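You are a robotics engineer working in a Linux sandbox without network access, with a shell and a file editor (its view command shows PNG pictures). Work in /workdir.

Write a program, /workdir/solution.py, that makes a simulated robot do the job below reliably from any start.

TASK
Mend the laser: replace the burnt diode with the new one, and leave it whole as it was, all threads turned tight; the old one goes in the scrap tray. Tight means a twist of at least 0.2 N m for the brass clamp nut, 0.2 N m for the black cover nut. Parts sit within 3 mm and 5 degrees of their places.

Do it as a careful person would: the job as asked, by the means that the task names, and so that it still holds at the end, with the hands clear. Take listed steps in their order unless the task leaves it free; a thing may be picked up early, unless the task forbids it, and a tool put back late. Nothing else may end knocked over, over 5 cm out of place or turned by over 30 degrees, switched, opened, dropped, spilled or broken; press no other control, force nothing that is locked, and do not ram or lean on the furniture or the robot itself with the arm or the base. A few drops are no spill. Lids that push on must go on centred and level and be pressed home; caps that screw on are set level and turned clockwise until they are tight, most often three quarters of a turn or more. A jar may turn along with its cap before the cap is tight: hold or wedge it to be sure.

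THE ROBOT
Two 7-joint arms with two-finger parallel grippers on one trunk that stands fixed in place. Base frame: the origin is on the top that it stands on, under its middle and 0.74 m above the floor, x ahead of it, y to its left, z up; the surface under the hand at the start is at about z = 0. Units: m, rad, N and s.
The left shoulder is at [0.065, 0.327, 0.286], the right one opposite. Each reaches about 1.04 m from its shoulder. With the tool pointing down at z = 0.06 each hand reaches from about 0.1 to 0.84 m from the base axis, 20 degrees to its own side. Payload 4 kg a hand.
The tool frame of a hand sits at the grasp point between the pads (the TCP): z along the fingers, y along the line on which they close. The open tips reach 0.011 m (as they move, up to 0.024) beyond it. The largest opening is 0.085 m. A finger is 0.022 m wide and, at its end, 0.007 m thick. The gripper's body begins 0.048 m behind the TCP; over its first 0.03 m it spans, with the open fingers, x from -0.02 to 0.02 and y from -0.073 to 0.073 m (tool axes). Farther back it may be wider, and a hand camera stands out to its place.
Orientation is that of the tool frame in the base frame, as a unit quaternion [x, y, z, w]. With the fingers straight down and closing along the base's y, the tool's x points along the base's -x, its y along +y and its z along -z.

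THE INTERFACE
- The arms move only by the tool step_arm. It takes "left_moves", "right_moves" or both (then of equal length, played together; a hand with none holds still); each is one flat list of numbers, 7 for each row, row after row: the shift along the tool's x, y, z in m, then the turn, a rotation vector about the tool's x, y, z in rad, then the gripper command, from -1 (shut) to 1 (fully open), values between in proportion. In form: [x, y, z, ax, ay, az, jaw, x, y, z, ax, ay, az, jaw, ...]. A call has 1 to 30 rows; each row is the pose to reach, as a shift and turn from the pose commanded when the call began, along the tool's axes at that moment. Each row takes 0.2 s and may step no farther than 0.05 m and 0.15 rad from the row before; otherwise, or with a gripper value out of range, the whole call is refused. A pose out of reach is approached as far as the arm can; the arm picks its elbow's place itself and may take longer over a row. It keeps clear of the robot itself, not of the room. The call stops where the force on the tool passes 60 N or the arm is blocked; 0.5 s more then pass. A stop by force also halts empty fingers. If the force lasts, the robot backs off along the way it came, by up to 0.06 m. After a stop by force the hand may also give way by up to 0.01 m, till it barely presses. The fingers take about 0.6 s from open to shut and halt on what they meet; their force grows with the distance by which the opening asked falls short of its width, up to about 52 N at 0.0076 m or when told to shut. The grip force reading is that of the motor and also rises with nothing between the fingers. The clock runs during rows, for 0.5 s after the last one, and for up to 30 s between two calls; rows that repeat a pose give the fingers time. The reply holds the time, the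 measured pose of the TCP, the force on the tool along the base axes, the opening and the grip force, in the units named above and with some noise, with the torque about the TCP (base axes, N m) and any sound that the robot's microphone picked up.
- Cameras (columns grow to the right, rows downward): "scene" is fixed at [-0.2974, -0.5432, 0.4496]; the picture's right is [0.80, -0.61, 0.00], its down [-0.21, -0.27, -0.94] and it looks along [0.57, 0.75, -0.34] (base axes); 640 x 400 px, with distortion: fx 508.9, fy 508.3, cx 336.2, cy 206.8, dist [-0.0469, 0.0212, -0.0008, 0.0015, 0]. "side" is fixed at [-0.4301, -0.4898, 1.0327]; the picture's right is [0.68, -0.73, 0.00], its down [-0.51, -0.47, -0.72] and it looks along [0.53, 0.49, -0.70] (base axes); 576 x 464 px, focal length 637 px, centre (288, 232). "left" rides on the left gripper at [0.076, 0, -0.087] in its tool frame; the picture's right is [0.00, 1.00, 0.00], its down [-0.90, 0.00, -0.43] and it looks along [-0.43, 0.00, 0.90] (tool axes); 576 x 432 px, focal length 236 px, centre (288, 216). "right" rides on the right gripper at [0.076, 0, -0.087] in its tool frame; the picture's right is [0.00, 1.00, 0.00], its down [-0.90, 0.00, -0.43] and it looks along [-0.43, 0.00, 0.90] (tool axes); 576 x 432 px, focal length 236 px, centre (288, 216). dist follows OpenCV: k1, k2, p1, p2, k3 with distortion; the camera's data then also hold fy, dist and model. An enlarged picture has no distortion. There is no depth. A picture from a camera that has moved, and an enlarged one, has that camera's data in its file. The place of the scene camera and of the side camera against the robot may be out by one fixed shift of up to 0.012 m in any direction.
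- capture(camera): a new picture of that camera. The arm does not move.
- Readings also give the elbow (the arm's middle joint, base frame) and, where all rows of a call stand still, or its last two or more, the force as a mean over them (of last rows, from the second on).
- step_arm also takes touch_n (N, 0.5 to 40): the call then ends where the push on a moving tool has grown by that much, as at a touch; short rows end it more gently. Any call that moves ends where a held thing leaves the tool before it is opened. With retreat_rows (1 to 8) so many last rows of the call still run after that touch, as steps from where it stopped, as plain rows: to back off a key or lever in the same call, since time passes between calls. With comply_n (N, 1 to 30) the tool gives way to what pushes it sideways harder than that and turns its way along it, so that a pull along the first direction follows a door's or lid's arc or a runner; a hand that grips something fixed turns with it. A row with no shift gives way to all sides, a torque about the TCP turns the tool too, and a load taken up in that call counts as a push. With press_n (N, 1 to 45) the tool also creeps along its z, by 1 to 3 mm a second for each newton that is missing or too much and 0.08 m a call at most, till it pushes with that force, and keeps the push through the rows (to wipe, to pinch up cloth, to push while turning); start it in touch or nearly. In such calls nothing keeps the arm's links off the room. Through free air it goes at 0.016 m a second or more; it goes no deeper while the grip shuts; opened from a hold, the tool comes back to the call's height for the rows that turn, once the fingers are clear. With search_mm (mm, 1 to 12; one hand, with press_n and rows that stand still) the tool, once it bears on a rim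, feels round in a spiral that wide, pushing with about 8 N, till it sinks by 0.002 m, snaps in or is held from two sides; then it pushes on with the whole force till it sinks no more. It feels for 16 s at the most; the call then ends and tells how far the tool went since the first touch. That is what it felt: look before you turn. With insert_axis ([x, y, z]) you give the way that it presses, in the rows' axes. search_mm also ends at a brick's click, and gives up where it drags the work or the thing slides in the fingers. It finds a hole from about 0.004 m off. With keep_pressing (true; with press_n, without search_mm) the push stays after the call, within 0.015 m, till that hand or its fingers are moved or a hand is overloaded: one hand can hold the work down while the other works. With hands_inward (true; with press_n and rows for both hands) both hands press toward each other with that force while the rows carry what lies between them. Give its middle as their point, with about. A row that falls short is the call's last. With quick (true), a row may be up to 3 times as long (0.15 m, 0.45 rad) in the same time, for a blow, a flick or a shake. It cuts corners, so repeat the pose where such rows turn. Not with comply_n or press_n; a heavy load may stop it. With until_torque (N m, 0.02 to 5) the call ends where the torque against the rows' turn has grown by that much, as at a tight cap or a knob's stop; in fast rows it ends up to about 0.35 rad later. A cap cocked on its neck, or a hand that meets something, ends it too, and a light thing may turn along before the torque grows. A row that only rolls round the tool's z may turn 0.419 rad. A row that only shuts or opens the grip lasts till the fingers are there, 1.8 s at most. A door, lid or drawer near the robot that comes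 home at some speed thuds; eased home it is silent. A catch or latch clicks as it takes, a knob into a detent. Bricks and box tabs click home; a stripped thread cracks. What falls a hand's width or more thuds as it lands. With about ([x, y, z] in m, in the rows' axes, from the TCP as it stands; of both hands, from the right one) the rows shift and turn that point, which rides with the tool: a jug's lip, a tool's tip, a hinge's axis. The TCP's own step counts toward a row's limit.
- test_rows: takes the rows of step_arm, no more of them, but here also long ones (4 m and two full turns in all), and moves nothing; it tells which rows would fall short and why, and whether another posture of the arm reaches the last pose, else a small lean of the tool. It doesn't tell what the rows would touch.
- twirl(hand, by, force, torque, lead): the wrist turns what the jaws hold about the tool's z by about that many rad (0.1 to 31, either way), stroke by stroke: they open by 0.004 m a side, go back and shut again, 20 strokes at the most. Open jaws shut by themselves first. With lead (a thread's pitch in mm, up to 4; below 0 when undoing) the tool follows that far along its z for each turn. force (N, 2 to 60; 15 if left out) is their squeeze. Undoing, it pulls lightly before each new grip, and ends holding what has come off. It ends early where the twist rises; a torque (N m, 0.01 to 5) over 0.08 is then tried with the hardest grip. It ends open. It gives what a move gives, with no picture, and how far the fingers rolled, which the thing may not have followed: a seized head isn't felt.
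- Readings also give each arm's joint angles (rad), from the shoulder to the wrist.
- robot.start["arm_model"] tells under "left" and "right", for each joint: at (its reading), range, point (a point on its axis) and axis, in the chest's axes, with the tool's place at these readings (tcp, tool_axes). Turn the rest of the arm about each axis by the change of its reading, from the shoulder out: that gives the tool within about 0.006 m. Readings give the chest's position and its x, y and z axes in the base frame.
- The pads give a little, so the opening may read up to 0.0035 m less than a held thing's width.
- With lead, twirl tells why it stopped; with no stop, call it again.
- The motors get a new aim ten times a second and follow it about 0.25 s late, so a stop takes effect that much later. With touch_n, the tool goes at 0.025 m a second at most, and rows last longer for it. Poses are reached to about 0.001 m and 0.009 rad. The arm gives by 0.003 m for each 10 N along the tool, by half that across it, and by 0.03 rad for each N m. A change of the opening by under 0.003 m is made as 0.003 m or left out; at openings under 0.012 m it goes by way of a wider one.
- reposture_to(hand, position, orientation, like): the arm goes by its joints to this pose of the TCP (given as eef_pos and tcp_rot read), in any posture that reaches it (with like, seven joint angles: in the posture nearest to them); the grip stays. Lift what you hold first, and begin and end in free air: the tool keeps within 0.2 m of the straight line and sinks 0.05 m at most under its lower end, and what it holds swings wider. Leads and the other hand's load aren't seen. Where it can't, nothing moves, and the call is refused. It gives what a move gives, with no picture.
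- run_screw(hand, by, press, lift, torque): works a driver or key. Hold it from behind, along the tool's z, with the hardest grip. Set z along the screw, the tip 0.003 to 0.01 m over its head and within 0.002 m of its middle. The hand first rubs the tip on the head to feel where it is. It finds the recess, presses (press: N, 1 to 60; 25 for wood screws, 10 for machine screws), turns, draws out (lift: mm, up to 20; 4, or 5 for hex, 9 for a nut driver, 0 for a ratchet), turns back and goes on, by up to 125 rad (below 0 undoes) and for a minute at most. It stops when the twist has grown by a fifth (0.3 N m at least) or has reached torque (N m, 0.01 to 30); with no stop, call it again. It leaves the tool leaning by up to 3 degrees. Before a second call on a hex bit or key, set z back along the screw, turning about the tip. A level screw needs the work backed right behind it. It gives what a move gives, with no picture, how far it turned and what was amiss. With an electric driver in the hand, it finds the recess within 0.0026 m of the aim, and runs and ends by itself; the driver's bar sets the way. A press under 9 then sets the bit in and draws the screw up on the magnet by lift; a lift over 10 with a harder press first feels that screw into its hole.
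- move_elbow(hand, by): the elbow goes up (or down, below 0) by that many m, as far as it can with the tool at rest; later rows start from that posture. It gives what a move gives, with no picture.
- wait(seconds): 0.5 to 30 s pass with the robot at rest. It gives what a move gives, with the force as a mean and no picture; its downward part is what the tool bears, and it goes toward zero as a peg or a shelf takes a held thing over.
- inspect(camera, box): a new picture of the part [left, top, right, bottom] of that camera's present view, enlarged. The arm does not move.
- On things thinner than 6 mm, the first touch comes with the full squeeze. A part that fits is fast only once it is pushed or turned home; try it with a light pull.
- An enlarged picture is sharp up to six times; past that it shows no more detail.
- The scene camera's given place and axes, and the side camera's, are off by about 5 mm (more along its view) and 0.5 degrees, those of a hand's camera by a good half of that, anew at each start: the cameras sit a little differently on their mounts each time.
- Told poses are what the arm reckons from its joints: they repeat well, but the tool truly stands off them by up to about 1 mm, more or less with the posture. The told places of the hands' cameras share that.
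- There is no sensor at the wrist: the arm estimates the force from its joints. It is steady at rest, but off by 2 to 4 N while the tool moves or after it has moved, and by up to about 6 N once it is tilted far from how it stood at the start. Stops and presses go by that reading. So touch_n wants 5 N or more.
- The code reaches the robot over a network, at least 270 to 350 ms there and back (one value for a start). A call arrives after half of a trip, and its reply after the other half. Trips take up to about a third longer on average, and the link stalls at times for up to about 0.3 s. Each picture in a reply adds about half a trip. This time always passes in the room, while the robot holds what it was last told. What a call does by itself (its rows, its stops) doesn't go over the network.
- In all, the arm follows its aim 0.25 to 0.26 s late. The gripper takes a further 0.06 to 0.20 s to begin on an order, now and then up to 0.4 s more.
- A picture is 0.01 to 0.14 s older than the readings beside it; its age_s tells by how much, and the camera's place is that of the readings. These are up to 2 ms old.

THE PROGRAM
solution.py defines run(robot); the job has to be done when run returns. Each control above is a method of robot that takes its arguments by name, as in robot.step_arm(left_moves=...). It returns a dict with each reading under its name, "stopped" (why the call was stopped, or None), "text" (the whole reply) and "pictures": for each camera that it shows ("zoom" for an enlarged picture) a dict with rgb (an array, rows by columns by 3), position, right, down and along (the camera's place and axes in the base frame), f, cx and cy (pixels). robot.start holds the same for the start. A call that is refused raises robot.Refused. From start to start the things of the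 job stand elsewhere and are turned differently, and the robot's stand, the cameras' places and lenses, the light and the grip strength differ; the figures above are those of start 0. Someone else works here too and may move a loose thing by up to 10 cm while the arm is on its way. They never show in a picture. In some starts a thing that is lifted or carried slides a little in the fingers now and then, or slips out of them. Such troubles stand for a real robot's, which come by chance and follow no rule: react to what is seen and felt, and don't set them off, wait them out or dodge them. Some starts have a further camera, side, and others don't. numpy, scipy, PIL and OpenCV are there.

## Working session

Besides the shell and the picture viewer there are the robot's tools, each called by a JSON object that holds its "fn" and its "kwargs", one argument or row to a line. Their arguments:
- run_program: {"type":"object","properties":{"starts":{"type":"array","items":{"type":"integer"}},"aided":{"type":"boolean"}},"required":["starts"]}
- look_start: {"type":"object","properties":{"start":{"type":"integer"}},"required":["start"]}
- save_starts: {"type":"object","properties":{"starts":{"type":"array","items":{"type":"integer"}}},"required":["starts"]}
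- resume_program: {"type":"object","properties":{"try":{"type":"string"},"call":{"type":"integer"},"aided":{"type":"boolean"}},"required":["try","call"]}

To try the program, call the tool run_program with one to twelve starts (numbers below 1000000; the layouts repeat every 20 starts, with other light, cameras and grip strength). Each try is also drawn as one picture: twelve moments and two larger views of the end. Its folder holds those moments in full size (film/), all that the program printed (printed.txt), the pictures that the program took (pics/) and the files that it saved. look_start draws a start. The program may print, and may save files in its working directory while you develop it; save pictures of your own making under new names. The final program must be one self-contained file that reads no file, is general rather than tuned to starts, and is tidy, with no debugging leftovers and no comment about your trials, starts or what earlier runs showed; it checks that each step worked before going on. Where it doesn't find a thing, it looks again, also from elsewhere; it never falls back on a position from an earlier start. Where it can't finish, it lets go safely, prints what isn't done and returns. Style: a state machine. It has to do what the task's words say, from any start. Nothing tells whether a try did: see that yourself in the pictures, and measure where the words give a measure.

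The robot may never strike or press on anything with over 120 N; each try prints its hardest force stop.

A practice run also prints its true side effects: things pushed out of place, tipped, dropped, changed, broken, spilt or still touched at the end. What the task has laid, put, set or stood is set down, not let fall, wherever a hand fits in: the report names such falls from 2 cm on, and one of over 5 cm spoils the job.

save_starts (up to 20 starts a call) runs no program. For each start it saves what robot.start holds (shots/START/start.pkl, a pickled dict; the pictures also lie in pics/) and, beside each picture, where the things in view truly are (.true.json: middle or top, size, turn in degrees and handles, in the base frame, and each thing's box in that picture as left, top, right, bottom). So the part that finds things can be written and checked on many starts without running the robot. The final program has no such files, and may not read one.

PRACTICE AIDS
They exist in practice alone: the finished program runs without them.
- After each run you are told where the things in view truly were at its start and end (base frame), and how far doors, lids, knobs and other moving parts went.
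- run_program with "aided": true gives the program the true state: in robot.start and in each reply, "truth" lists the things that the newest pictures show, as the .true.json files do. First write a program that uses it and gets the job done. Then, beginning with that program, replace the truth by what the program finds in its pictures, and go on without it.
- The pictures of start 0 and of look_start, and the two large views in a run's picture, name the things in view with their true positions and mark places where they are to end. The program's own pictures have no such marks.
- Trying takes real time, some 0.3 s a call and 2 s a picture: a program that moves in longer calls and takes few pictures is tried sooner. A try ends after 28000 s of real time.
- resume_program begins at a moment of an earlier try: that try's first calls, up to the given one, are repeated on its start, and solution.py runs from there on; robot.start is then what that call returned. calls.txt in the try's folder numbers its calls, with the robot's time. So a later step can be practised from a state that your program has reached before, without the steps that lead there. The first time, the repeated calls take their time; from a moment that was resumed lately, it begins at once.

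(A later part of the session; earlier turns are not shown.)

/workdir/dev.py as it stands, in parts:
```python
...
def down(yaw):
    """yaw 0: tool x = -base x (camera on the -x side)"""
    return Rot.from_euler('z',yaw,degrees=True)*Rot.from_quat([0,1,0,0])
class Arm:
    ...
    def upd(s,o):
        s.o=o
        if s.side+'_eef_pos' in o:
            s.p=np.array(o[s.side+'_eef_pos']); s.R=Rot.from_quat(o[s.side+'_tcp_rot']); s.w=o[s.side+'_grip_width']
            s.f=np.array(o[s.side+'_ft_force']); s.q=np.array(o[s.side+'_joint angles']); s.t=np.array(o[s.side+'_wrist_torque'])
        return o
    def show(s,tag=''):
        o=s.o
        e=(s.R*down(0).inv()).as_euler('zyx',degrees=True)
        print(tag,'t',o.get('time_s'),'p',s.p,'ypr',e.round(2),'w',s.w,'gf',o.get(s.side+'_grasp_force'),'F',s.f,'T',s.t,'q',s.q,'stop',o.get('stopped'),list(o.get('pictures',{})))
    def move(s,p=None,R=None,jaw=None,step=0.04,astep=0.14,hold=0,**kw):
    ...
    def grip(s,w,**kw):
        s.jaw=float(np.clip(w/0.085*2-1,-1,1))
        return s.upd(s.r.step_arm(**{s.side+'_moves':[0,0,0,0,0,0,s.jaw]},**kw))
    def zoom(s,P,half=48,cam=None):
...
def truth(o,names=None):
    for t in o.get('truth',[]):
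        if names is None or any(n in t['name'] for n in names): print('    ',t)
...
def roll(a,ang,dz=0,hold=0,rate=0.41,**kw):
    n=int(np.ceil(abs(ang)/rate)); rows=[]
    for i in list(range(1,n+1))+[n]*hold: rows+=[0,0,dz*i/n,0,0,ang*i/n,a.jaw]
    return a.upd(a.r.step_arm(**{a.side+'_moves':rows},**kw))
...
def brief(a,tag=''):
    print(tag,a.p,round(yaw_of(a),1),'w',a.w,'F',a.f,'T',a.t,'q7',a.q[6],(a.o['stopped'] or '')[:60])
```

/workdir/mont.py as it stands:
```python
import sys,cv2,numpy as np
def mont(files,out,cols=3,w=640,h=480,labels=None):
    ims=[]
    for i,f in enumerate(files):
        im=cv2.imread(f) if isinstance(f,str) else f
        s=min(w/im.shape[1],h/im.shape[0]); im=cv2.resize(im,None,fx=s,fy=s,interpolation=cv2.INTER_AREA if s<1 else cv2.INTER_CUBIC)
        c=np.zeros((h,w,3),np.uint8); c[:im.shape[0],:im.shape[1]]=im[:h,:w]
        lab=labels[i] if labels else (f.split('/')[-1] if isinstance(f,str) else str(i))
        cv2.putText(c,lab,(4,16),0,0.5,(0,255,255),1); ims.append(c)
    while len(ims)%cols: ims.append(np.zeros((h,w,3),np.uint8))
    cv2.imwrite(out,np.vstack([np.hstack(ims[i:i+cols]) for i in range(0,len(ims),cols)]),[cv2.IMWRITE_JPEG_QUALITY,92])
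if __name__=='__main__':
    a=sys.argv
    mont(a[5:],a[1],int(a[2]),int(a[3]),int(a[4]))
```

View /workdir/v/a.jpg

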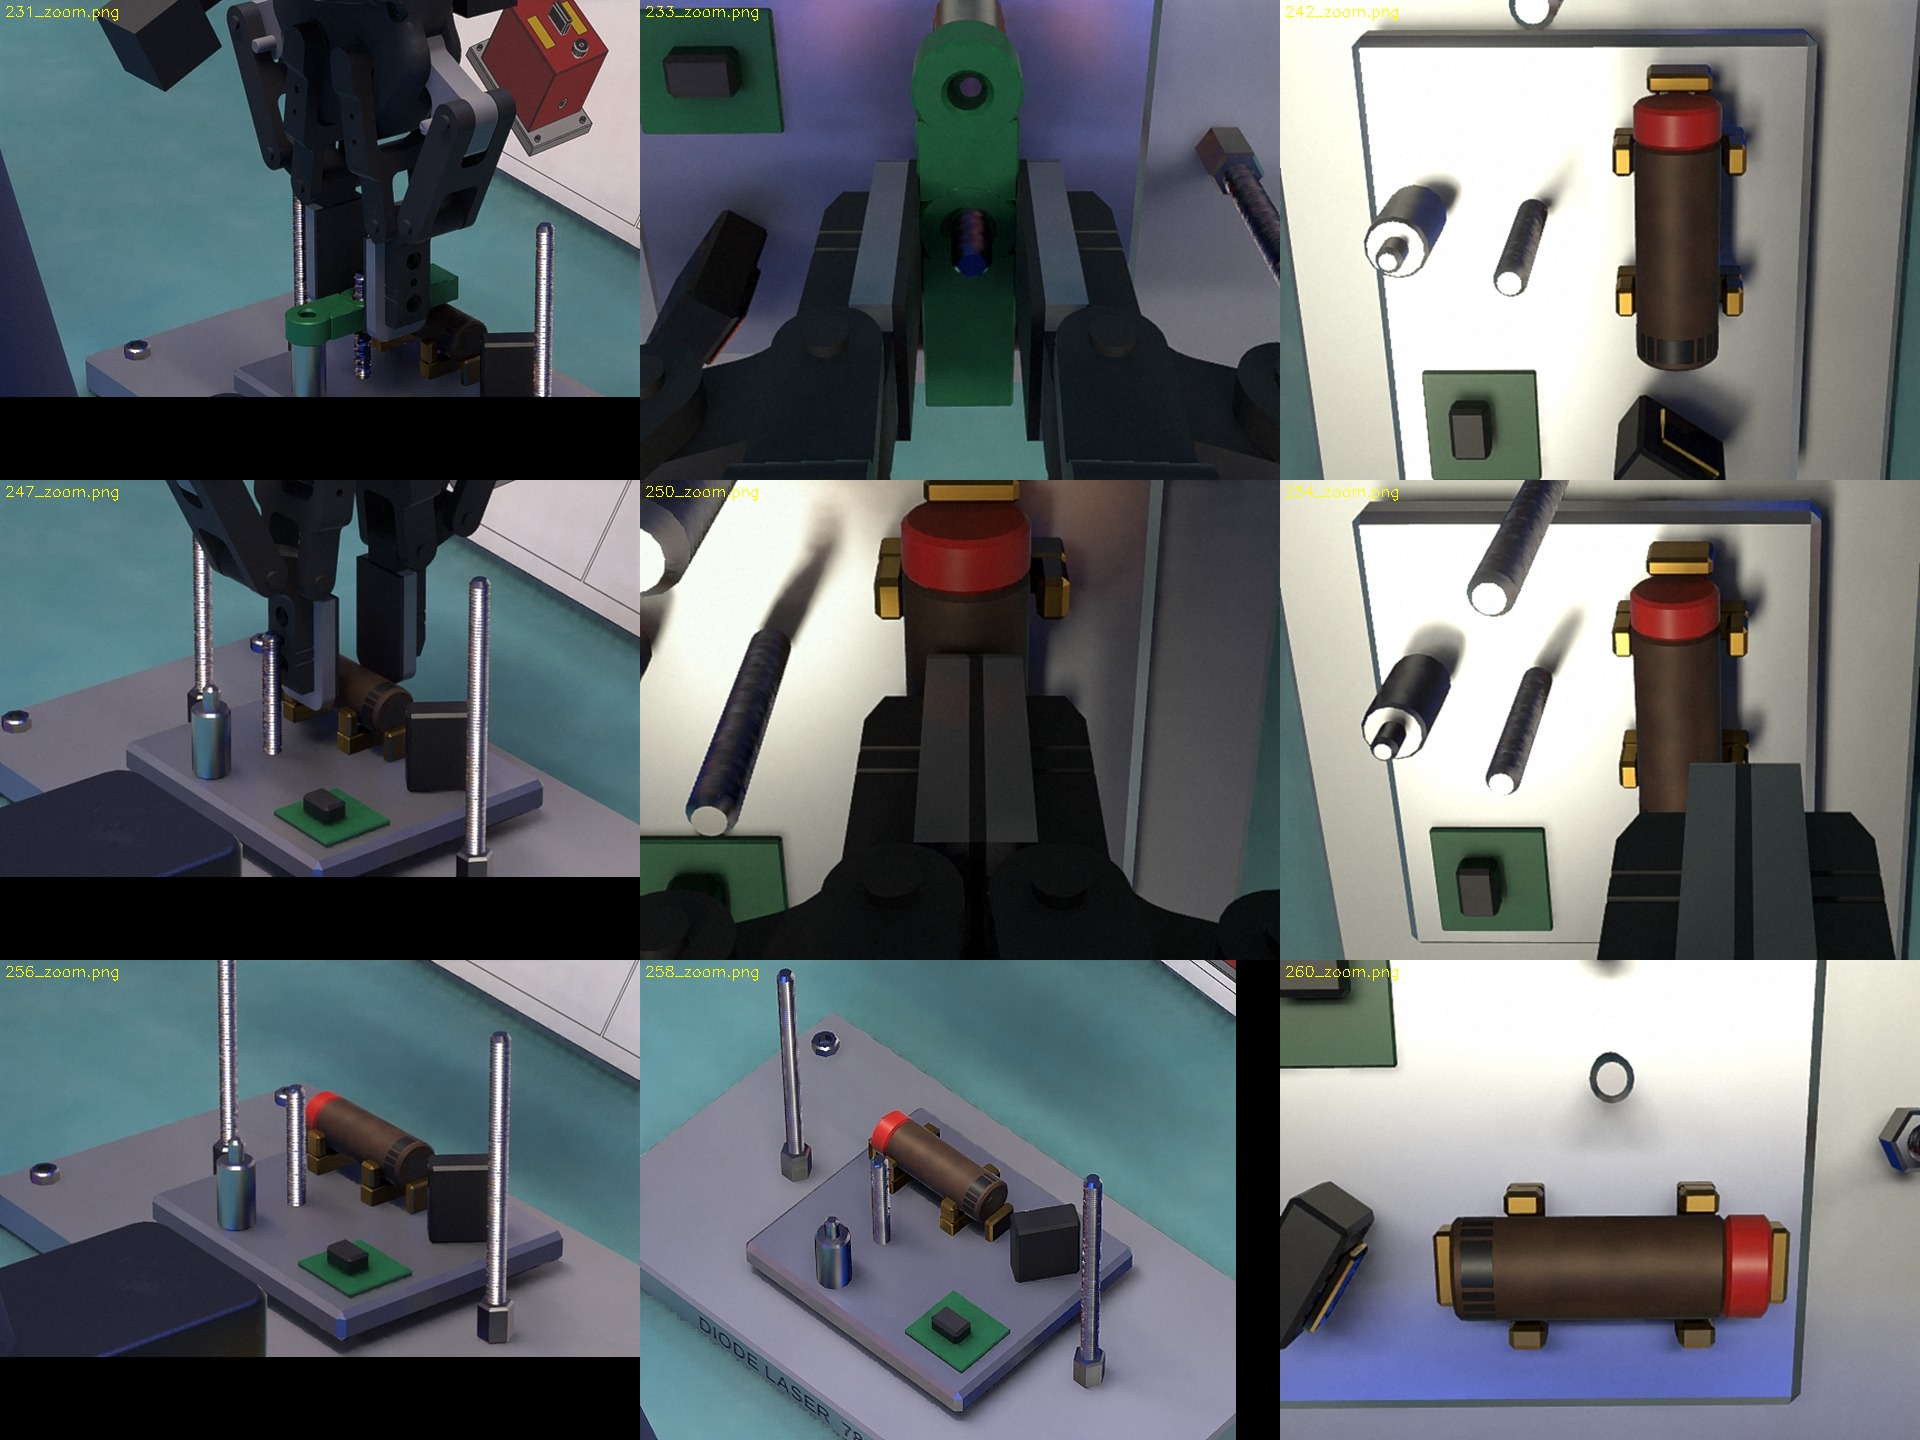

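```bash
cd /workdir; cat >> dev.py <<'EOF'
def lean(yaw,th): return down(yaw)*Rot.from_euler('y',th,degrees=True)
EOF
cat > solution.py <<'EOF'
import sys,time; sys.path.insert(0,'/workdir')
from dev import *
def run(robot):
    a=Arm(robot,'right')
    D=np.array([0.228,0.136,0.042])
    G=np.array([-0.0052,0,0.0218])   # diode centre in the tool frame
    R=lean(-90,20); P=D-R.apply(G); print(P,R.apply([0,0,1]))
    a.move(P+[0,0,0.12],R); a.grip(0.024); a.move(P+[0,0,0.02],R); a.move(P,R,step=0.005,touch_n=8); brief(a,'at')
    a.zoom([0.22,0.13,0.05],53,'scene')
    a.grip(0); brief(a,'grip'); a.zoom(D,70)
    a.move(P+[0,0,0.03],R,step=0.005); brief(a,'lift')
    a.move(P+[0,0,0.12],R); brief(a,'lift')
    a.zoom([0.215,0.135,0.04],53,'scene')
    a.move([0.24,0.2,0.18],down(-90));a.zoom([0.215,0.136,0.04],53)
    R=lean(90,20); P=np.array([0.14,-0.095,0.012])-R.apply(G)
    a.move(P+[0,0,0.15],down(0)); a.move(P+[0,0,0.15],R); brief(a,'over tray'); a.move(P+[0,0,0.02],R); a.move(P-[0,0,0.002],R,step=0.005,touch_n=8); brief(a,'tray'); a.show()
    a.grip(0.024); a.move(P+[0,0,0.15],R);
    t=[t for t in robot.capture(camera='side')['truth'] if t['name']=='diode'][0]; print(t)
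    R=lean(-100,20); P=np.array(t['centre'])-R.apply(G)
    a.move(P+[0,0,0.15],down(0)); a.move(P+[0,0,0.08],R); a.grip(0.03); a.zoom(t['centre'],60); a.move(P,R,step=0.01); a.grip(0); brief(a,'new'); a.zoom(t['centre'],70)
    a.move(P+[0,0,0.16],R)
    R=lean(-90,20); P=D-R.apply(G)
    a.move(P+[0,0,0.12],R);  a.move(P+[0,0,0.015],R); a.zoom(D,70); a.move(P-[0,0,0.002],R,step=0.005,touch_n=8); brief(a,'seat')
    a.grip(0.023); a.move(P+[0,0,0.1],R); truth(a.zoom(D,53),['diode'])
EOF
```

```text
(no output)
```

{"fn": "resume_program", "kwargs": {
  "try": "runs/011_start0",
  "call": 230,
  "aided": true
}}

```text
start 0: the program ran to its end; ended at 708 s after 36 calls; force stops 0; side effects: none; picture: runs/012_start0/film.png
truly, at the start (base frame, m): diode middle [0.314, -0.091, 0.008], turned -100.0 degrees; red laser cover middle [0.21, 0.12, 0.07], turned -90.0 degrees; black cover nut middle [0.21, 0.188, 0.11], turned -90.0 degrees; black cover nut middle [0.21, 0.052, 0.11], turned -90.0 degrees; scrap tray top [0.14, -0.095, 0.004], turned 117.0 degrees; laser leaflet middle [0.481, 0.195, 0.133], turned -95.0 degrees; diode keeper middle [0.346, -0.158, 0.01], turned -57.0 degrees; scrap tray middle [0.14, -0.095, 0.013], turned -63.0 degrees
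truly, at the end (base frame, m): diode middle [0.228, 0.137, 0.044], turned -90.0 degrees; green clamp bar middle [0.422, -0.1, 0.005], turned -90.0 degrees; copper heat shield middle [0.43, -0.419, 0.042], turned -90.0 degrees; red laser cover middle [0.501, -0.251, 0.056], turned -90.0 degrees; brass clamp nut middle [0.361, -0.25, 0.008], turned -28.0 degrees; black cover nut middle [0.36, -0.3, 0.008], turned 30.0 degrees; burnt diode middle [0.14, -0.095, 0.012], turned 90.0 degrees; scrap tray top [0.14, -0.095, 0.004], turned 117.0 degrees; laser leaflet middle [0.481, 0.195, 0.133], turned -95.0 degrees; scrap tray middle [0.14, -0.095, 0.013], turned -63.0 degrees; diode keeper middle [0.346, -0.158, 0.01], turned -57.0 degrees
[0.228  0.1334 0.0643] [-0.      0.342  -0.9397]
at [0.2282 0.1329 0.0637] -90.1 w 0.0241 F [1.9 1.7 1. ] T [-0.14  0.12  0.01] q7 -0.297 
grip [0.2283 0.1328 0.064 ] -90.1 w 0.0157 F [1.9 1.7 1. ] T [-0.13  0.11  0.03] q7 -0.297 
lift [0.2282 0.1336 0.0953] -90.3 w 0.0157 F [ 2.2  0.  -2.8] T [0.24 0.13 0.06] q7 -0.23 
lift [0.2267 0.1334 0.1834] -90.3 w 0.0157 F [-0.5  1.8 -1.5] T [-0.17 -0.21 -0.01] q7 -0.091 
over tray [ 0.1403 -0.0916  0.1844] 90.0 w 0.0151 F [ 1.  -1.5 -0.7] T [ 0.12  0.09 -0.04] q7 2.433 
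tray [ 0.1399 -0.092   0.0372] 89.9 w 0.0151 F [1.  0.5 2.4] T [-0.16 -0.04 -0.01] q7 2.255 stopped in row 5 (right hand): the force on the tool changed
 t 680.3 p [ 0.1399 -0.092   0.0372] ypr [ 89.92   0.01 -20.03] w 0.0151 gf 52.0 F [1.  0.5 2.4] T [-0.16 -0.04 -0.01] q [ 0.593  1.103 -1.218  2.145  1.012  1.246  2.255] stop stopped in row 5 (right hand): the force on the tool changed by as much as was asked; the commanded pose now lies on the row's line, as far along as the tool got []
{'name': 'diode', 'centre': [0.314, -0.091, 0.008], 'size': [0.05, 0.016, 0.016], 'yaw': -100.0, 'tilt': 75, 'foot_top_z': [-0.002, 0.018]}
new [ 0.3127 -0.0937  0.0303] -99.3 w 0.0157 F [0.5 0.6 0.9] T [-0.04 -0.04  0.2 ] q7 0.56 
seat [0.228  0.134  0.0674] -89.8 w 0.0151 F [ 1.  -0.1  0.6] T [ 0.09 -0.08  0.15] q7 -0.079 stopped in row 4 (right hand): the force on the tool changed
     {'name': 'diode', 'centre': [0.228, 0.137, 0.044], 'size': [0.05, 0.016, 0.016], 'yaw': -90.0, 'tilt': 75, 'foot_top_z': [0.031, 0.056]}
     {'name': 'burnt diode', 'centre': [0.14, -0.095, 0.012], 'size': [0.05, 0.016, 0.016], 'yaw': 90.0, 'tilt': 15, 'foot_top_z': [0.002, 0.022]}
     {'name': 'diode keeper', 'centre': [0.346, -0.158, 0.01], 'size': [0.08, 0.1, 0.02], 'yaw': -57.0, 'tilt': 0, 'foot_top_z': [0.0, 0.02]}
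```

```bash
cd /workdir; d=$(ls -d runs/* | tail -1); python3 mont.py v/a.jpg 4 480 360 $(ls $d/pics/*zoom.png | tail -8); tail -1 $d/calls.txt; head -5 $d/printed.txt
```

```text
266 708.1 s inspect
[0.228  0.1334 0.0643] [-0.      0.342  -0.9397]
at [0.2282 0.1329 0.0637] -90.1 w 0.0241 F [1.9 1.7 1. ] T [-0.14  0.12  0.01] q7 -0.297 
grip [0.2283 0.1328 0.064 ] -90.1 w 0.0157 F [1.9 1.7 1. ] T [-0.13  0.11  0.03] q7 -0.297 
lift [0.2282 0.1336 0.0953] -90.3 w 0.0157 F [ 2.2  0.  -2.8] T [0.24 0.13 0.06] q7 -0.23 
lift [0.2267 0.1334 0.1834] -90.3 w 0.0157 F [-0.5  1.8 -1.5] T [-0.17 -0.21 -0.01] q7 -0.091 
```

View /workdir/v/a.jpg

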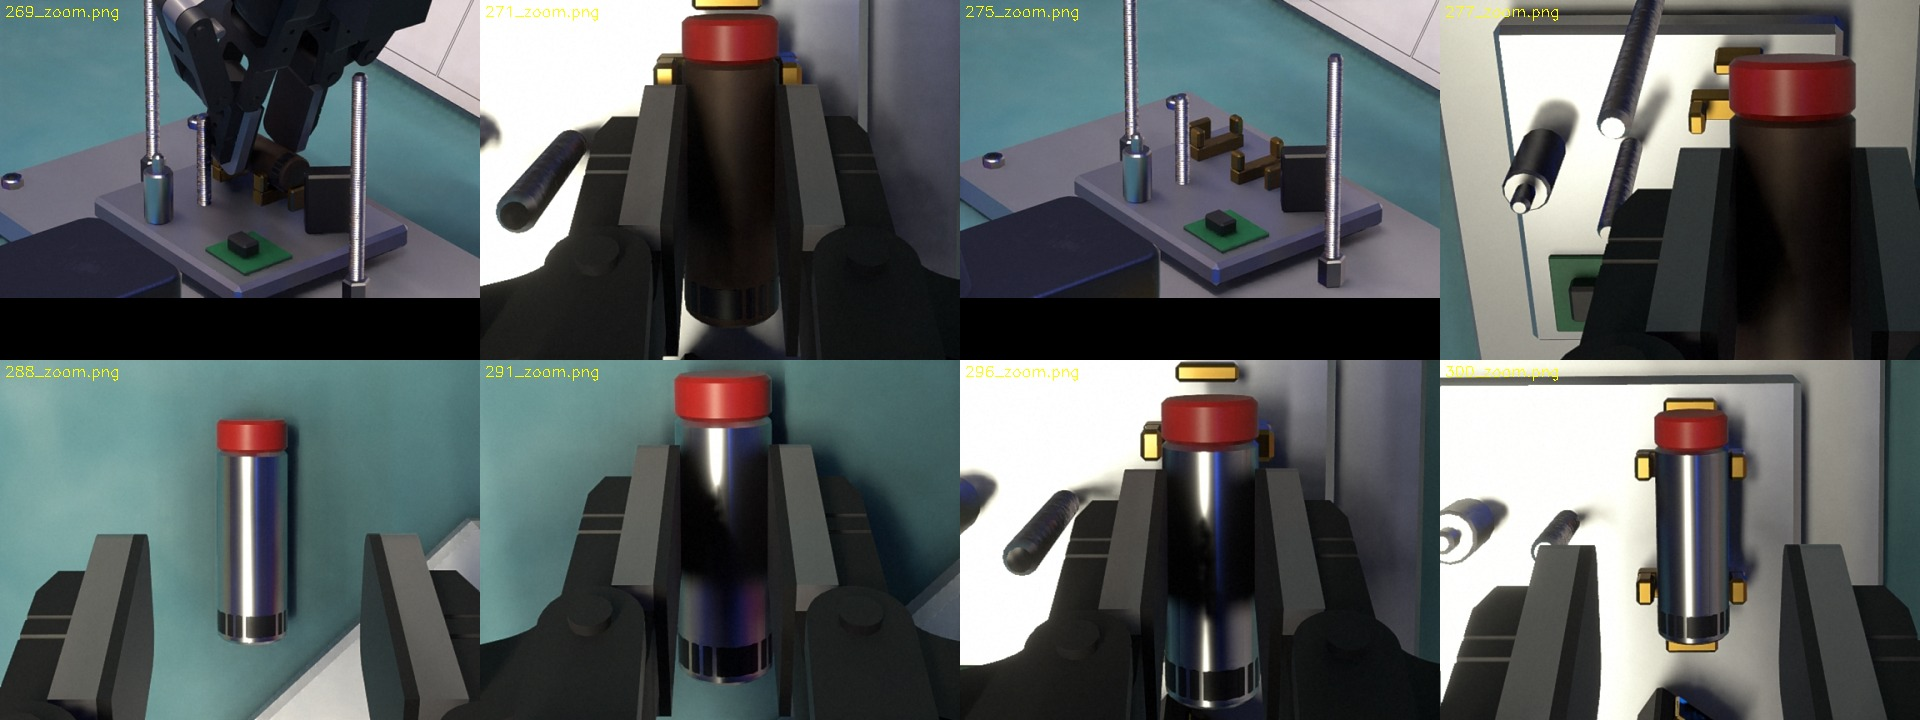

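```bash
cd /workdir; cat > solution.py <<'EOF'
import sys,time; sys.path.insert(0,'/workdir')
from dev import *
def run(robot):
    a=Arm(robot,'right')
    cp=a.p.copy(); cR=a.R
    def go(p,R,n=1,hold=0):
        nonlocal cp,cR
        d=cR.inv().apply(p-cp); w=(cR.inv()*R).as_rotvec(); rows=[]
        for i in list(range(1,n+1))+[n]*hold: rows+=[float(x) for x in list(d*i/n)+list(w*i/n)]+[1]
        a.upd(robot.step_arm(right_moves=rows)); cp=p.copy(); cR=R
    def err(T,R): return np.r_[(a.p-T)*1000,np.degrees((a.R*R.inv()).as_rotvec())].round(2)
    R=down(-90)
    rng=np.random.default_rng(0)
    for k in range(3):
        T=np.array([0.21,0.1,0.18])+rng.uniform(-.03,.03,3)
        go(T,R,14); print('arrive',err(T,R))
        a.upd(robot.wait(seconds=1)); print('  wait',err(T,R))
        go(T,R,1); print('  same',err(T,R))
        for i in range(4):
            go(cp+(T-a.p),R); print('  corr',err(T,R),((cp-T)*1000).round(1))
    T0=cp.copy()
    for ax in range(3):
        out=[]
        for i in list(range(1,8))+list(range(6,-1,-1)):
            T=T0.copy(); T[ax]+=i*0.0003; go(T,R); out.append((a.p-T0)[ax]*1000)
        print(ax,np.round(out,1), err(T0,R))
    for i in range(1,9):
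        T=T0-[0,0,0.004*i]; go(T,R); print('z',err(T,R))
    print(robot.test_rows(right_moves=[0,0,0.5,0,0,0,1]))
    for rate in (0.41,0.8):
      try:
        t=a.o['time_s']; roll(a,-2.4,-0.001,rate=rate,quick=rate>0.5); brief(a,a.o['time_s']-t);  t=a.o['time_s']; roll(a,2.4,0.001,rate=rate,quick=rate>0.5); brief(a,a.o['time_s']-t)
      except Exception as e: print(e)
    print([k for k in a.o])
EOF
```

```text
(no output)
```

{"fn": "run_program", "kwargs": {
  "starts": [1]
}}

```text
start 1: the program ran to its end; ended at 92 s after 75 calls; force stops 0; side effects: none; picture: runs/013_start1/film.png
truly, at the start (base frame, m): diode middle [0.348, 0.021, 0.008], turned -96.0 degrees; red laser cover middle [0.21, 0.17, 0.07], turned -90.0 degrees; black cover nut middle [0.21, 0.238, 0.11], turned -90.0 degrees; black cover nut middle [0.21, 0.102, 0.11], turned -90.0 degrees; scrap tray top [0.258, -0.2, 0.004], turned 54.0 degrees; diode keeper middle [0.3, -0.065, 0.01], turned -90.0 degrees; laser leaflet middle [0.474, 0.296, 0.133], turned -93.0 degrees; scrap tray middle [0.258, -0.2, 0.013], turned -126.0 degrees
truly, at the end (base frame, m): diode middle [0.348, 0.021, 0.008], turned -96.0 degrees; red laser cover middle [0.21, 0.17, 0.07], turned -90.0 degrees; black cover nut middle [0.21, 0.238, 0.11], turned -90.0 degrees; black cover nut middle [0.21, 0.102, 0.11], turned -90.0 degrees; scrap tray top [0.258, -0.2, 0.004], turned 54.0 degrees; diode keeper middle [0.3, -0.065, 0.01], turned -90.0 degrees; laser leaflet middle [0.474, 0.296, 0.133], turned -93.0 degrees; scrap tray middle [0.258, -0.2, 0.013], turned -126.0 degrees
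.32 -0.49  0.14  0.08 -0.24  0.16]
  same [-0.32 -0.49  0.14  0.08 -0.24  0.16]
  corr [ 0.68  0.51  0.04  0.08 -0.24  0.16] [ 0.3  0.5 -0.1]
  corr [-0.22  0.01  0.04  0.08 -0.24  0.16] [-0.4 -0.  -0.2]
  corr [-0.22 -0.09  0.04  0.08 -0.24  0.16] [-0.1 -0.  -0.2]
  corr [-0.22 -0.09  0.04  0.08 -0.24  0.16] [ 0.1  0.  -0.3]
arrive [-0.39  0.5   0.43  0.08 -0.24  0.16]
  wait [-0.09  0.3   0.03  0.08 -0.24  0.16]
  same [-0.09  0.3   0.03  0.08 -0.24  0.16]
  corr [-0.09  0.3   0.03  0.08 -0.24  0.16] [ 0.1 -0.3 -0. ]
  corr [-0.09  0.3   0.03  0.08 -0.24  0.16] [ 0.2 -0.6 -0.1]
  corr [ 0.61 -0.5   0.03  0.08 -0.24  0.16] [ 0.3 -0.9 -0.1]
  corr [-0.29 -0.2   0.83  0.08 -0.24  0.16] [-0.3 -0.4 -0.1]
arrive [ 0.   -0.27  0.48  0.08 -0.24  0.16]
  wait [ 0.   -0.27  0.38  0.08 -0.24  0.16]
  same [ 0.   -0.27  0.38  0.08 -0.24  0.16]
  corr [ 0.   -0.27  0.38  0.08 -0.24  0.16] [-0.   0.3 -0.4]
  corr [-0.1   1.03 -0.32  0.08 -0.24  0.16] [-0.   0.5 -0.8]
  corr [ 0.2  -0.87 -0.02  0.08 -0.24  0.16] [ 0.1 -0.5 -0.4]
  corr [ 0.1   0.83 -0.02  0.08 -0.24  0.16] [-0.1  0.4 -0.4]
0 [ 0.2  0.2  0.2  1.   1.5  1.4  1.4  1.4  1.4  1.4  0.7  0.8 -0.1  0. ] [ 0.01  0.35  0.31  0.08 -0.24  0.16]
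1 [0.4 0.4 0.4 1.8 1.7 1.7 1.7 1.7 1.7 1.7 1.7 0.3 0.4 0.4] [ 0.11  0.35  0.21  0.08 -0.24  0.16]
2 [ 0.2  1.1  1.   1.   2.2  2.1  2.1  2.1  2.1  2.1  1.   1.1  1.1 -0.1] [-0.19  0.35 -0.09  0.08 -0.24  0.16]
z [-0.39  0.15  0.31  0.08 -0.24  0.16]
z [-0.29  0.45  0.41  0.08 -0.24  0.16]
z [-0.29  0.35  0.31  0.08 -0.24  0.16]
z [-0.39  0.15  0.01  0.   -0.16  0.16]
z [-0.19  0.35 -0.09  0.08 -0.24  0.16]
z [-0.19  0.35  0.11  0.08 -0.24  0.16]
z [-0.19  0.65  0.11  0.08 -0.24  0.16]
z [ 0.01  0.65  0.01  0.08 -0.24  0.16]
{'stopped': None, 'text': 'every row is in reach', 'every row is in reach': '', 'pictures': {}}
3.0 [0.2169 0.1143 0.151 ] 47.4 w 0.0851 F [ 1.2  1.1 -0.1] T [-0.25  0.07  0.18] q7 1.847 
2.5999999999999943 [0.2162 0.1148 0.1507] -90.1 w 0.0851 F [0.1 0.2 0.2] T [-0.03  0.13  0.  ] q7 0.478 
row 1 steps farther than a row can; nothing moved
['stopped', 'text', 'time_s', 'left_eef_pos', 'left_tcp_rot', 'left_ft_force', 'left_wrist_torque', 'left_grip_width', 'left_grasp_force', 'left_joint angles', 'left_elbow', 'right_eef_pos', 'right_tcp_rot', 'right_ft_force', 'right_wrist_torque', 'right_grip_width', 'right_grasp_force', 'right_joint angles', 'right_elbow', "right joints allow a turn about the tool's z of", 'chest position', 'chest axes', 'pictures']
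```

```bash
cd /workdir; d=$(ls -d runs/* | tail -1); head -14 $d/printed.txt
```

```text
arrive [-0.32 -0.09  0.04  0.16 -0.32 -0.16]
  wait [-0.32 -0.49  0.14  0.08 -0.24  0.16]
  same [-0.32 -0.49  0.14  0.08 -0.24  0.16]
  corr [ 0.68  0.51  0.04  0.08 -0.24  0.16] [ 0.3  0.5 -0.1]
  corr [-0.22  0.01  0.04  0.08 -0.24  0.16] [-0.4 -0.  -0.2]
  corr [-0.22 -0.09  0.04  0.08 -0.24  0.16] [-0.1 -0.  -0.2]
  corr [-0.22 -0.09  0.04  0.08 -0.24  0.16] [ 0.1  0.  -0.3]
arrive [-0.39  0.5   0.43  0.08 -0.24  0.16]
  wait [-0.09  0.3   0.03  0.08 -0.24  0.16]
  same [-0.09  0.3   0.03  0.08 -0.24  0.16]
  corr [-0.09  0.3   0.03  0.08 -0.24  0.16] [ 0.1 -0.3 -0. ]
  corr [-0.09  0.3   0.03  0.08 -0.24  0.16] [ 0.2 -0.6 -0.1]
  corr [ 0.61 -0.5   0.03  0.08 -0.24  0.16] [ 0.3 -0.9 -0.1]
  corr [-0.29 -0.2   0.83  0.08 -0.24  0.16] [-0.3 -0.4 -0.1]
```

```bash
cd /workdir; cat > solution.py <<'EOF'
import sys,time; sys.path.insert(0,'/workdir')
from dev import *
def run(robot):
    a=Arm(robot,'right')
    S=np.array([0.21,0.052,0.0]); R=down(60)
    for off in (0,1,1.5,2,3):
        P=S+[off*1e-3,0,0]
        a.move(P+[0,0,0.15],R); a.move(P+[0,0,0.146],R); p0=a.p.copy()
        a.move(P+[0,0,0.134],R,step=0.002); brief(a,f'off {off} {((p0-S)*1000)[:2].round(1)}')
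        if off==3:
            a.upd(robot.step_arm(right_moves=[0,0,0,0,0,0,-1]*3,press_n=10,search_mm=4)); brief(a,'search'); print(a.o['text'].split('chest axes')[1][50:])
        else: a.upd(robot.step_arm(right_moves=[0,0,-0.014,0,0,0,-1]))
    truth(a.zoom(a.p-[0,0,0.015]),['nut'])
    for i in range(9):
        roll(a,4.5,0.00072,until_torque=0.15); brief(a,f'turn {i}'); 
        st=a.o['stopped']
        if i==0:
            roll(a,0.001,-0.005); brief(a,'pull'); roll(a,0.001,0.003)
        if st: break
        a.grip(0.034); roll(a,-4.5); a.grip(0)
    for i in range(8):
        roll(a,0.06,hold=2); brief(a,'tight')
        if abs(a.t[2])>0.7: break
    truth(a.zoom(a.p-[0,0,0.015]),['nut'])
EOF
```

```text
(no output)
```

{"fn": "resume_program", "kwargs": {
  "try": "runs/004_start0",
  "call": 13,
  "aided": true
}}

```text
start 0: the program ran to its end; ended at 283 s after 33 calls; force stops 0; side effects: none; picture: runs/014_start0/film.png
truly, at the start (base frame, m): diode middle [0.314, -0.091, 0.008], turned -100.0 degrees; red laser cover middle [0.21, 0.12, 0.07], turned -90.0 degrees; black cover nut middle [0.21, 0.188, 0.11], turned -90.0 degrees; black cover nut middle [0.21, 0.052, 0.11], turned -90.0 degrees; scrap tray top [0.14, -0.095, 0.004], turned 117.0 degrees; laser leaflet middle [0.481, 0.195, 0.133], turned -95.0 degrees; diode keeper middle [0.346, -0.158, 0.01], turned -57.0 degrees; scrap tray middle [0.14, -0.095, 0.013], turned -63.0 degrees
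truly, at the end (base frame, m): diode middle [0.314, -0.091, 0.008], turned -100.0 degrees; red laser cover middle [0.21, 0.12, 0.07], turned -90.0 degrees; black cover nut middle [0.21, 0.188, 0.11], turned -90.0 degrees; black cover nut middle [0.21, 0.052, 0.116], turned -102.0 degrees; scrap tray top [0.14, -0.095, 0.004], turned 117.0 degrees; scrap tray middle [0.14, -0.095, 0.013], turned -63.0 degrees; diode keeper middle [0.346, -0.158, 0.01], turned -57.0 degrees; laser leaflet middle [0.481, 0.195, 0.133], turned -95.0 degrees
off 0 [-0.2 -0.1] [0.21   0.0523 0.1372] 59.7 w 0.0261 F [ 0.8 -0.1  7.3] T [-0.18  0.    0.04] q7 2.222 
off 1 [1.3 0.9] [0.2101 0.053  0.1375] 59.7 w 0.0255 F [-0.6 -0.9  8.4] T [ 0.17 -0.02  0.03] q7 2.224 
off 1.5 [ 2. -1.] [0.2102 0.0527 0.1376] 59.7 w 0.0255 F [ 0.1 -0.5 10. ] T [-0.14  0.11  0.01] q7 2.222 
off 2 [ 2.3 -0.5] [0.212  0.0519 0.1478] 60.2 w 0.0 F [ 2.1 -8.7 36.4] T [-0.37  0.1   0.04] q7 2.244 
off 3 [2.5 0.3] [0.2126 0.0528 0.1477] 60.1 w 0.0 F [-1.3 -6.3 35. ] T [-0.39  0.11  0.1 ] q7 2.248 
search [0.2166 0.0532 0.1479] 60.4 w 0.0 F [-3.1  3.7  7.9] T [-0.29 -0.21 -0.08] q7 2.269 
0.0, 1.0]]
     {'name': 'black cover nut', 'centre': [0.21, 0.188, 0.11], 'size': [0.026, 0.026, 0.015], 'yaw': -90.0, 'tilt': 0, 'foot_top_z': [0.103, 0.118]}
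     {'name': 'black cover nut', 'centre': [0.21, 0.052, 0.116], 'size': [0.026, 0.026, 0.015], 'yaw': -48.0, 'tilt': 0, 'foot_top_z': [0.109, 0.124]}
turn 0 [0.2179 0.0515 0.1476] -13.6 w 0.0 F [1.2 0.5 0.6] T [-0.07  0.14  0.  ] q7 1.623 stopped in row 4 (right hand): the torque grew by the amount
pull [0.218  0.0516 0.1525] -13.6 w 0.0 F [0.8 0.  0.4] T [-0.01 -0.06 -0.06] q7 1.625 
tight [0.2181 0.0511 0.1494] -17.0 w 0.0 F [1.4 0.6 0.5] T [-0.06  0.03 -0.02] q7 1.573 
tight [0.2179 0.0511 0.1502] -20.6 w 0.0 F [1.2 0.9 0.2] T [-0.05  0.   -0.09] q7 1.518 
tight [0.218  0.0511 0.15  ] -24.2 w 0.0 F [0.9 1.2 1.1] T [-0.13  0.05  0.05] q7 1.464 
tight [0.2179 0.0512 0.1498] -27.3 w 0.0 F [0.9 0.6 0.3] T [ 0.03 -0.04 -0.09] q7 1.415 
tight [0.2179 0.0513 0.1497] -30.9 w 0.0 F [2.4 1.8 0.3] T [-0.07  0.23  0.03] q7 1.361 
tight [0.2183 0.0513 0.1494] -34.6 w 0.0 F [ 1.7  1.3 -0.4] T [-0.1   0.16  0.03] q7 1.306 
tight [0.2183 0.0513 0.1494] -37.6 w 0.0 F [ 1.7  1.1 -0.3] T [-0.28  0.15  0.1 ] q7 1.26 
tight [0.2176 0.0519 0.1496] -41.3 w 0.0 F [3.  0.3 0.3] T [0.17 0.33 0.09] q7 1.201 
     {'name': 'black cover nut', 'centre': [0.21, 0.188, 0.11], 'size': [0.026, 0.026, 0.015], 'yaw': -90.0, 'tilt': 0, 'foot_top_z': [0.103, 0.118]}
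     {'name': 'black cover nut', 'centre': [0.21, 0.052, 0.116], 'size': [0.026, 0.026, 0.015], 'yaw': -102.0, 'tilt': 0, 'foot_top_z': [0.109, 0.124]}
```

```bash
cd /workdir; d=$(ls -d runs/* | tail -1); head -12 $d/printed.txt
```

```text
off 0 [-0.2 -0.1] [0.21   0.0523 0.1372] 59.7 w 0.0261 F [ 0.8 -0.1  7.3] T [-0.18  0.    0.04] q7 2.222 
off 1 [1.3 0.9] [0.2101 0.053  0.1375] 59.7 w 0.0255 F [-0.6 -0.9  8.4] T [ 0.17 -0.02  0.03] q7 2.224 
off 1.5 [ 2. -1.] [0.2102 0.0527 0.1376] 59.7 w 0.0255 F [ 0.1 -0.5 10. ] T [-0.14  0.11  0.01] q7 2.222 
off 2 [ 2.3 -0.5] [0.212  0.0519 0.1478] 60.2 w 0.0 F [ 2.1 -8.7 36.4] T [-0.37  0.1   0.04] q7 2.244 
off 3 [2.5 0.3] [0.2126 0.0528 0.1477] 60.1 w 0.0 F [-1.3 -6.3 35. ] T [-0.39  0.11  0.1 ] q7 2.248 
search [0.2166 0.0532 0.1479] 60.4 w 0.0 F [-3.1  3.7  7.9] T [-0.29 -0.21 -0.08] q7 2.269 
0.0, 1.0]]
     {'name': 'black cover nut', 'centre': [0.21, 0.188, 0.11], 'size': [0.026, 0.026, 0.015], 'yaw': -90.0, 'tilt': 0, 'foot_top_z': [0.103, 0.118]}
     {'name': 'black cover nut', 'centre': [0.21, 0.052, 0.116], 'size': [0.026, 0.026, 0.015], 'yaw': -48.0, 'tilt': 0, 'foot_top_z': [0.109, 0.124]}
turn 0 [0.2179 0.0515 0.1476] -13.6 w 0.0 F [1.2 0.5 0.6] T [-0.07  0.14  0.  ] q7 1.623 stopped in row 4 (right hand): the torque grew by the amount
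pull [0.218  0.0516 0.1525] -13.6 w 0.0 F [0.8 0.  0.4] T [-0.01 -0.06 -0.06] q7 1.625 
tight [0.2181 0.0511 0.1494] -17.0 w 0.0 F [1.4 0.6 0.5] T [-0.06  0.03 -0.02] q7 1.573 
```

```bash
cd /workdir; cat > solution.py <<'EOF'
import sys,time; sys.path.insert(0,'/workdir')
from dev import *
def run(robot):
    a=Arm(robot,'right')
    S=np.array([0.21,0.052,0.0]); R=down(60)
    for off in (3,0):
        P=S+[off*1e-3,0,0]
        a.move(P+[0,0,0.15],R); a.move(P+[0,0,0.146],R); p0=a.p.copy()
        a.move(P+[0,0,0.134],R,step=0.002); brief(a,f'off {off} {((p0-S)*1000)[:2].round(1)}')
        if off: a.upd(robot.step_arm(right_moves=[0,0,-0.014,0,0,0,-1])); brief(a,'up'); print(a.o['stopped'])
    for i in range(9):
        roll(a,4.5,0.00072,until_torque=0.15); brief(a,f'turn {i}'); 
        st=a.o['stopped']
        if i==0:
            roll(a,0.001,-0.006); brief(a,'pull'); roll(a,0.001,0.003)
        if st: break
        a.grip(0.034); roll(a,-4.5); a.grip(0)
    for i in range(8):
        roll(a,0.05,hold=2); brief(a,'tight')
        if abs(a.t[2])>0.7: break
    truth(a.zoom(a.p-[0,0,0.015]),['nut'])
EOF
```

```text
(no output)
```

{"fn": "resume_program", "kwargs": {
  "try": "runs/004_start0",
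  "call": 13,
  "aided": true
}}

```text
start 0: the program ran to its end; ended at 308 s after 39 calls; force stops 0; side effects: dl knob1 is still touched; picture: runs/015_start0/film.png
truly, at the start (base frame, m): diode middle [0.314, -0.091, 0.008], turned -100.0 degrees; red laser cover middle [0.21, 0.12, 0.07], turned -90.0 degrees; black cover nut middle [0.21, 0.188, 0.11], turned -90.0 degrees; black cover nut middle [0.21, 0.052, 0.11], turned -90.0 degrees; scrap tray top [0.14, -0.095, 0.004], turned 117.0 degrees; laser leaflet middle [0.481, 0.195, 0.133], turned -95.0 degrees; diode keeper middle [0.346, -0.158, 0.01], turned -57.0 degrees; scrap tray middle [0.14, -0.095, 0.013], turned -63.0 degrees
truly, at the end (base frame, m): diode middle [0.314, -0.091, 0.008], turned -100.0 degrees; red laser cover middle [0.21, 0.12, 0.07], turned -90.0 degrees; black cover nut middle [0.21, 0.188, 0.11], turned -90.0 degrees; black cover nut middle [0.21, 0.052, 0.113], turned -3.0 degrees; scrap tray top [0.14, -0.095, 0.004], turned 117.0 degrees; scrap tray middle [0.14, -0.095, 0.013], turned -63.0 degrees; diode keeper middle [0.346, -0.158, 0.01], turned -57.0 degrees; laser leaflet middle [0.481, 0.195, 0.133], turned -95.0 degrees
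off 3 [ 3.3 -0.3] [0.2131 0.0519 0.1399] 59.7 w 0.0261 F [-0.5 -1.9 12.9] T [-0.33 -0.12 -0.09] q7 2.236 
up [0.2127 0.0517 0.1477] 59.7 w 0.0261 F [ 0.3  1.5 -2. ] T [-0.15 -0.13 -0.1 ] q7 2.246 
None
off 0 [ 0.  -0.1] [0.2099 0.0524 0.1372] 60.1 w 0.0261 F [ 1.1 -1.8  8.2] T [0.02 0.   0.03] q7 2.231 
turn 0 [0.2097 0.052  0.1361] 161.9 w 0.0261 F [ 0.1 -1.2  6.1] T [ 0.    0.01 -0.05] q7 -0.731 
pull [0.2096 0.052  0.1361] 161.9 w 0.0261 F [ 1.4  1.7 -7.6] T [ 0.07 -0.06 -0.08] q7 -0.733 
turn 1 [0.2099 0.0519 0.1361] 162.1 w 0.0252 F [ 0.6 -2.2  0.2] T [ 0.21 -0.03 -0.1 ] q7 -0.689 
turn 2 [0.2097 0.052  0.1351] 161.9 w 0.0255 F [1.  0.6 0.8] T [-0.12 -0.07 -0.2 ] q7 -0.696 
turn 3 [0.2095 0.0524 0.1347] 161.9 w 0.0255 F [-0.7 -0.1 -1.2] T [-0.01 -0.05  0.05] q7 -0.698 
turn 4 [0.2099 0.052  0.1338] 161.8 w 0.0252 F [0.3 0.5 0.6] T [-0.03 -0.09  0.05] q7 -0.698 
turn 5 [0.2101 0.0519 0.1337] -40.2 w 0.0261 F [0.7 1.3 0. ] T [-0.05 -0.05  0.07] q7 1.101 stopped in row 5 (right hand): the torque grew by the amount
tight [0.2101 0.0519 0.1337] -42.9 w 0.0261 F [ 0.4  1.3 -0.3] T [-0.13 -0.03  0.02] q7 1.063 
tight [0.2101 0.0519 0.1337] -45.9 w 0.0261 F [ 1.1  1.5 -0.3] T [-0.15  0.11  0.1 ] q7 1.018 
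tight [0.2101 0.0519 0.1337] -48.7 w 0.0261 F [1.4 0.5 0.4] T [0.02 0.03 0.09] q7 0.977 
tight [0.2101 0.0519 0.1337] -51.5 w 0.0261 F [ 1.4 -0.2  1.3] T [0.29 0.02 0.12] q7 0.935 
tight [0.2101 0.0519 0.1336] -54.5 w 0.0261 F [1.1 0.3 1.6] T [0.13 0.09 0.02] q7 0.89 
tight [0.2101 0.0518 0.1336] -57.2 w 0.0261 F [2.1 0.2 1. ] T [ 0.15  0.18 -0.02] q7 0.85 
tight [0.2101 0.0518 0.1336] -60.3 w 0.0261 F [1.6 0.4 0.2] T [-0.03  0.08 -0.08] q7 0.805 
tight [0.21   0.0518 0.1336] -62.8 w 0.0261 F [ 0.4  0.4 -0.2] T [-0.21 -0.03 -0.11] q7 0.768 
     {'name': 'black cover nut', 'centre': [0.21, 0.188, 0.11], 'size': [0.026, 0.026, 0.015], 'yaw': -90.0, 'tilt': 0, 'foot_top_z': [0.103, 0.118]}
     {'name': 'black cover nut', 'centre': [0.21, 0.052, 0.113], 'size': [0.026, 0.026, 0.015], 'yaw': -3.0, 'tilt': 0, 'foot_top_z': [0.105, 0.12]}
```

```bash
cd /workdir; tail -1 runs/015_start0/calls.txt; cat > solution.py <<'EOF'
import sys,time; sys.path.insert(0,'/workdir')
from dev import *
def run(robot):
    a=Arm(robot,'right')
    a.grip(0.034); roll(a,-2.1); a.grip(0)
    for i in range(9):
        roll(a,4.5,0.00072,until_torque=0.35); brief(a,f'turn {i}'); 
        st=a.o['stopped']
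        if st: print(st); break
        a.grip(0.034); roll(a,-4.5); a.grip(0)
    truth(a.zoom(a.p-[0,0,0.015]),['nut'])
    print(a.o['text'].split('chest axes')[1][50:])
    for i in range(10):
        roll(a,0.04,hold=2); brief(a,'tight')
        if abs(a.t[2])>0.9: break
    print(a.o['text'].split('chest axes')[1][50:])
    truth(a.zoom(a.p-[0,0,0.015]),['nut'])
    a.grip(0.034); roll(a,-0.5); a.grip(0)
    for i in range(6):
        roll(a,-0.02,hold=2); brief(a,'undo')
EOF
```

```text
52 307.9 s inspect
```

{"fn": "resume_program", "kwargs": {
  "try": "runs/015_start0",
  "call": 52,
  "aided": true
}}

```text
start 0: the program ran to its end; ended at 371 s after 33 calls; force stops 0; side effects: dl knob1 is still touched; picture: runs/016_start0/film.png
truly, at the start (base frame, m): diode middle [0.314, -0.091, 0.008], turned -100.0 degrees; red laser cover middle [0.21, 0.12, 0.07], turned -90.0 degrees; black cover nut middle [0.21, 0.188, 0.11], turned -90.0 degrees; black cover nut middle [0.21, 0.052, 0.11], turned -90.0 degrees; scrap tray top [0.14, -0.095, 0.004], turned 117.0 degrees; laser leaflet middle [0.481, 0.195, 0.133], turned -95.0 degrees; diode keeper middle [0.346, -0.158, 0.01], turned -57.0 degrees; scrap tray middle [0.14, -0.095, 0.013], turned -63.0 degrees
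truly, at the end (base frame, m): diode middle [0.314, -0.091, 0.008], turned -100.0 degrees; red laser cover middle [0.21, 0.12, 0.07], turned -90.0 degrees; black cover nut middle [0.21, 0.188, 0.11], turned -90.0 degrees; black cover nut middle [0.21, 0.052, 0.11], turned -56.0 degrees; scrap tray top [0.14, -0.095, 0.004], turned 117.0 degrees; scrap tray middle [0.14, -0.095, 0.013], turned -63.0 degrees; diode keeper middle [0.346, -0.158, 0.01], turned -57.0 degrees; laser leaflet middle [0.481, 0.195, 0.133], turned -95.0 degrees
7 -0.728 
turn 2 [0.2108 0.0516 0.1315] 160.4 w 0.0261 F [1.  0.1 0.1] T [ 0.19  0.09 -0.21] q7 -0.71 stopped in row 11 (right hand): the torque grew by the amoun
stopped in row 11 (right hand): the torque grew by the amount asked; the commanded pose is now the measured one
     {'name': 'black cover nut', 'centre': [0.21, 0.188, 0.11], 'size': [0.026, 0.026, 0.015], 'yaw': -90.0, 'tilt': 0, 'foot_top_z': [0.103, 0.118]}
     {'name': 'black cover nut', 'centre': [0.21, 0.052, 0.11], 'size': [0.026, 0.026, 0.015], 'yaw': -55.0, 'tilt': 0, 'foot_top_z': [0.103, 0.118]}
0]]
stopped in row 11 (right hand): the torque grew by the amount asked; the commanded pose is now the measured one
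tight [0.2108 0.0517 0.1315] 159.1 w 0.0261 F [1.7 0.7 0.4] T [-0.2   0.12  0.28] q7 -0.731 
tight [0.2108 0.0517 0.1314] 156.8 w 0.0261 F [0.3 0.6 2. ] T [-0.35 -0.04  0.27] q7 -0.766 
tight [0.2108 0.0516 0.1314] 154.3 w 0.0261 F [ 1.1  1.5 -0.2] T [ 0.04 -0.08  0.22] q7 -0.822 
tight [0.2106 0.0516 0.1313] 152.1 w 0.0261 F [0.3 0.7 2.7] T [-0.25 -0.21  0.23] q7 -0.853 
tight [0.2104 0.0517 0.1313] 149.7 w 0.0261 F [1.7 3.  0. ] T [-0.26  0.17  0.18] q7 -0.89 
tight [0.2105 0.0516 0.1313] 147.6 w 0.0261 F [2.2 2.6 0.2] T [-0.27  0.12  0.18] q7 -0.939 
tight [0.2104 0.0516 0.1313] 145.2 w 0.0261 F [0.7 0.8 2.3] T [-0.14  0.14  0.22] q7 -0.976 
tight [0.2103 0.0517 0.1313] 142.7 w 0.0261 F [2.3 1.  0.4] T [0.   0.22 0.25] q7 -1.012 
tight [0.2104 0.0515 0.1312] 140.5 w 0.0255 F [ 0.9  0.8 -0.7] T [-0.2   0.06  0.06] q7 -1.065 
tight [0.2105 0.0514 0.1312] 137.9 w 0.0255 F [ 0.9  0.7 -0.4] T [ 0.19 -0.1   0.02] q7 -1.103 
0]]
     {'name': 'black cover nut', 'centre': [0.21, 0.188, 0.11], 'size': [0.026, 0.026, 0.015], 'yaw': -90.0, 'tilt': 0, 'foot_top_z': [0.103, 0.118]}
     {'name': 'black cover nut', 'centre': [0.21, 0.052, 0.11], 'size': [0.026, 0.026, 0.015], 'yaw': -63.0, 'tilt': 0, 'foot_top_z': [0.103, 0.118]}
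undo [0.211  0.0517 0.1318] 167.3 w 0.0255 F [ 0.6  1.3 -1.5] T [-0.02 -0.16 -0.24] q7 -0.843 
undo [0.211  0.0518 0.1318] 168.5 w 0.0255 F [ 0.1  1.7 -1.5] T [ 0.11 -0.27 -0.29] q7 -0.826 
undo [0.211  0.0518 0.1318] 169.6 w 0.0255 F [ 0.3  2.3 -1.2] T [-0.27 -0.13 -0.08] q7 -0.808 
undo [0.2109 0.0518 0.1318] 171.1 w 0.0255 F [-0.4  1.9 -0.5] T [-0.37 -0.08 -0.22] q7 -0.792 
undo [0.2109 0.0518 0.1318] 172.2 w 0.0255 F [-0.9  0.9  1.6] T [-0.01 -0.06 -0.37] q7 -0.777 
undo [0.2109 0.0519 0.1318] 173.1 w 0.0255 F [-1.   1.7  1.3] T [-0.25 -0.1  -0.19] q7 -0.764
```

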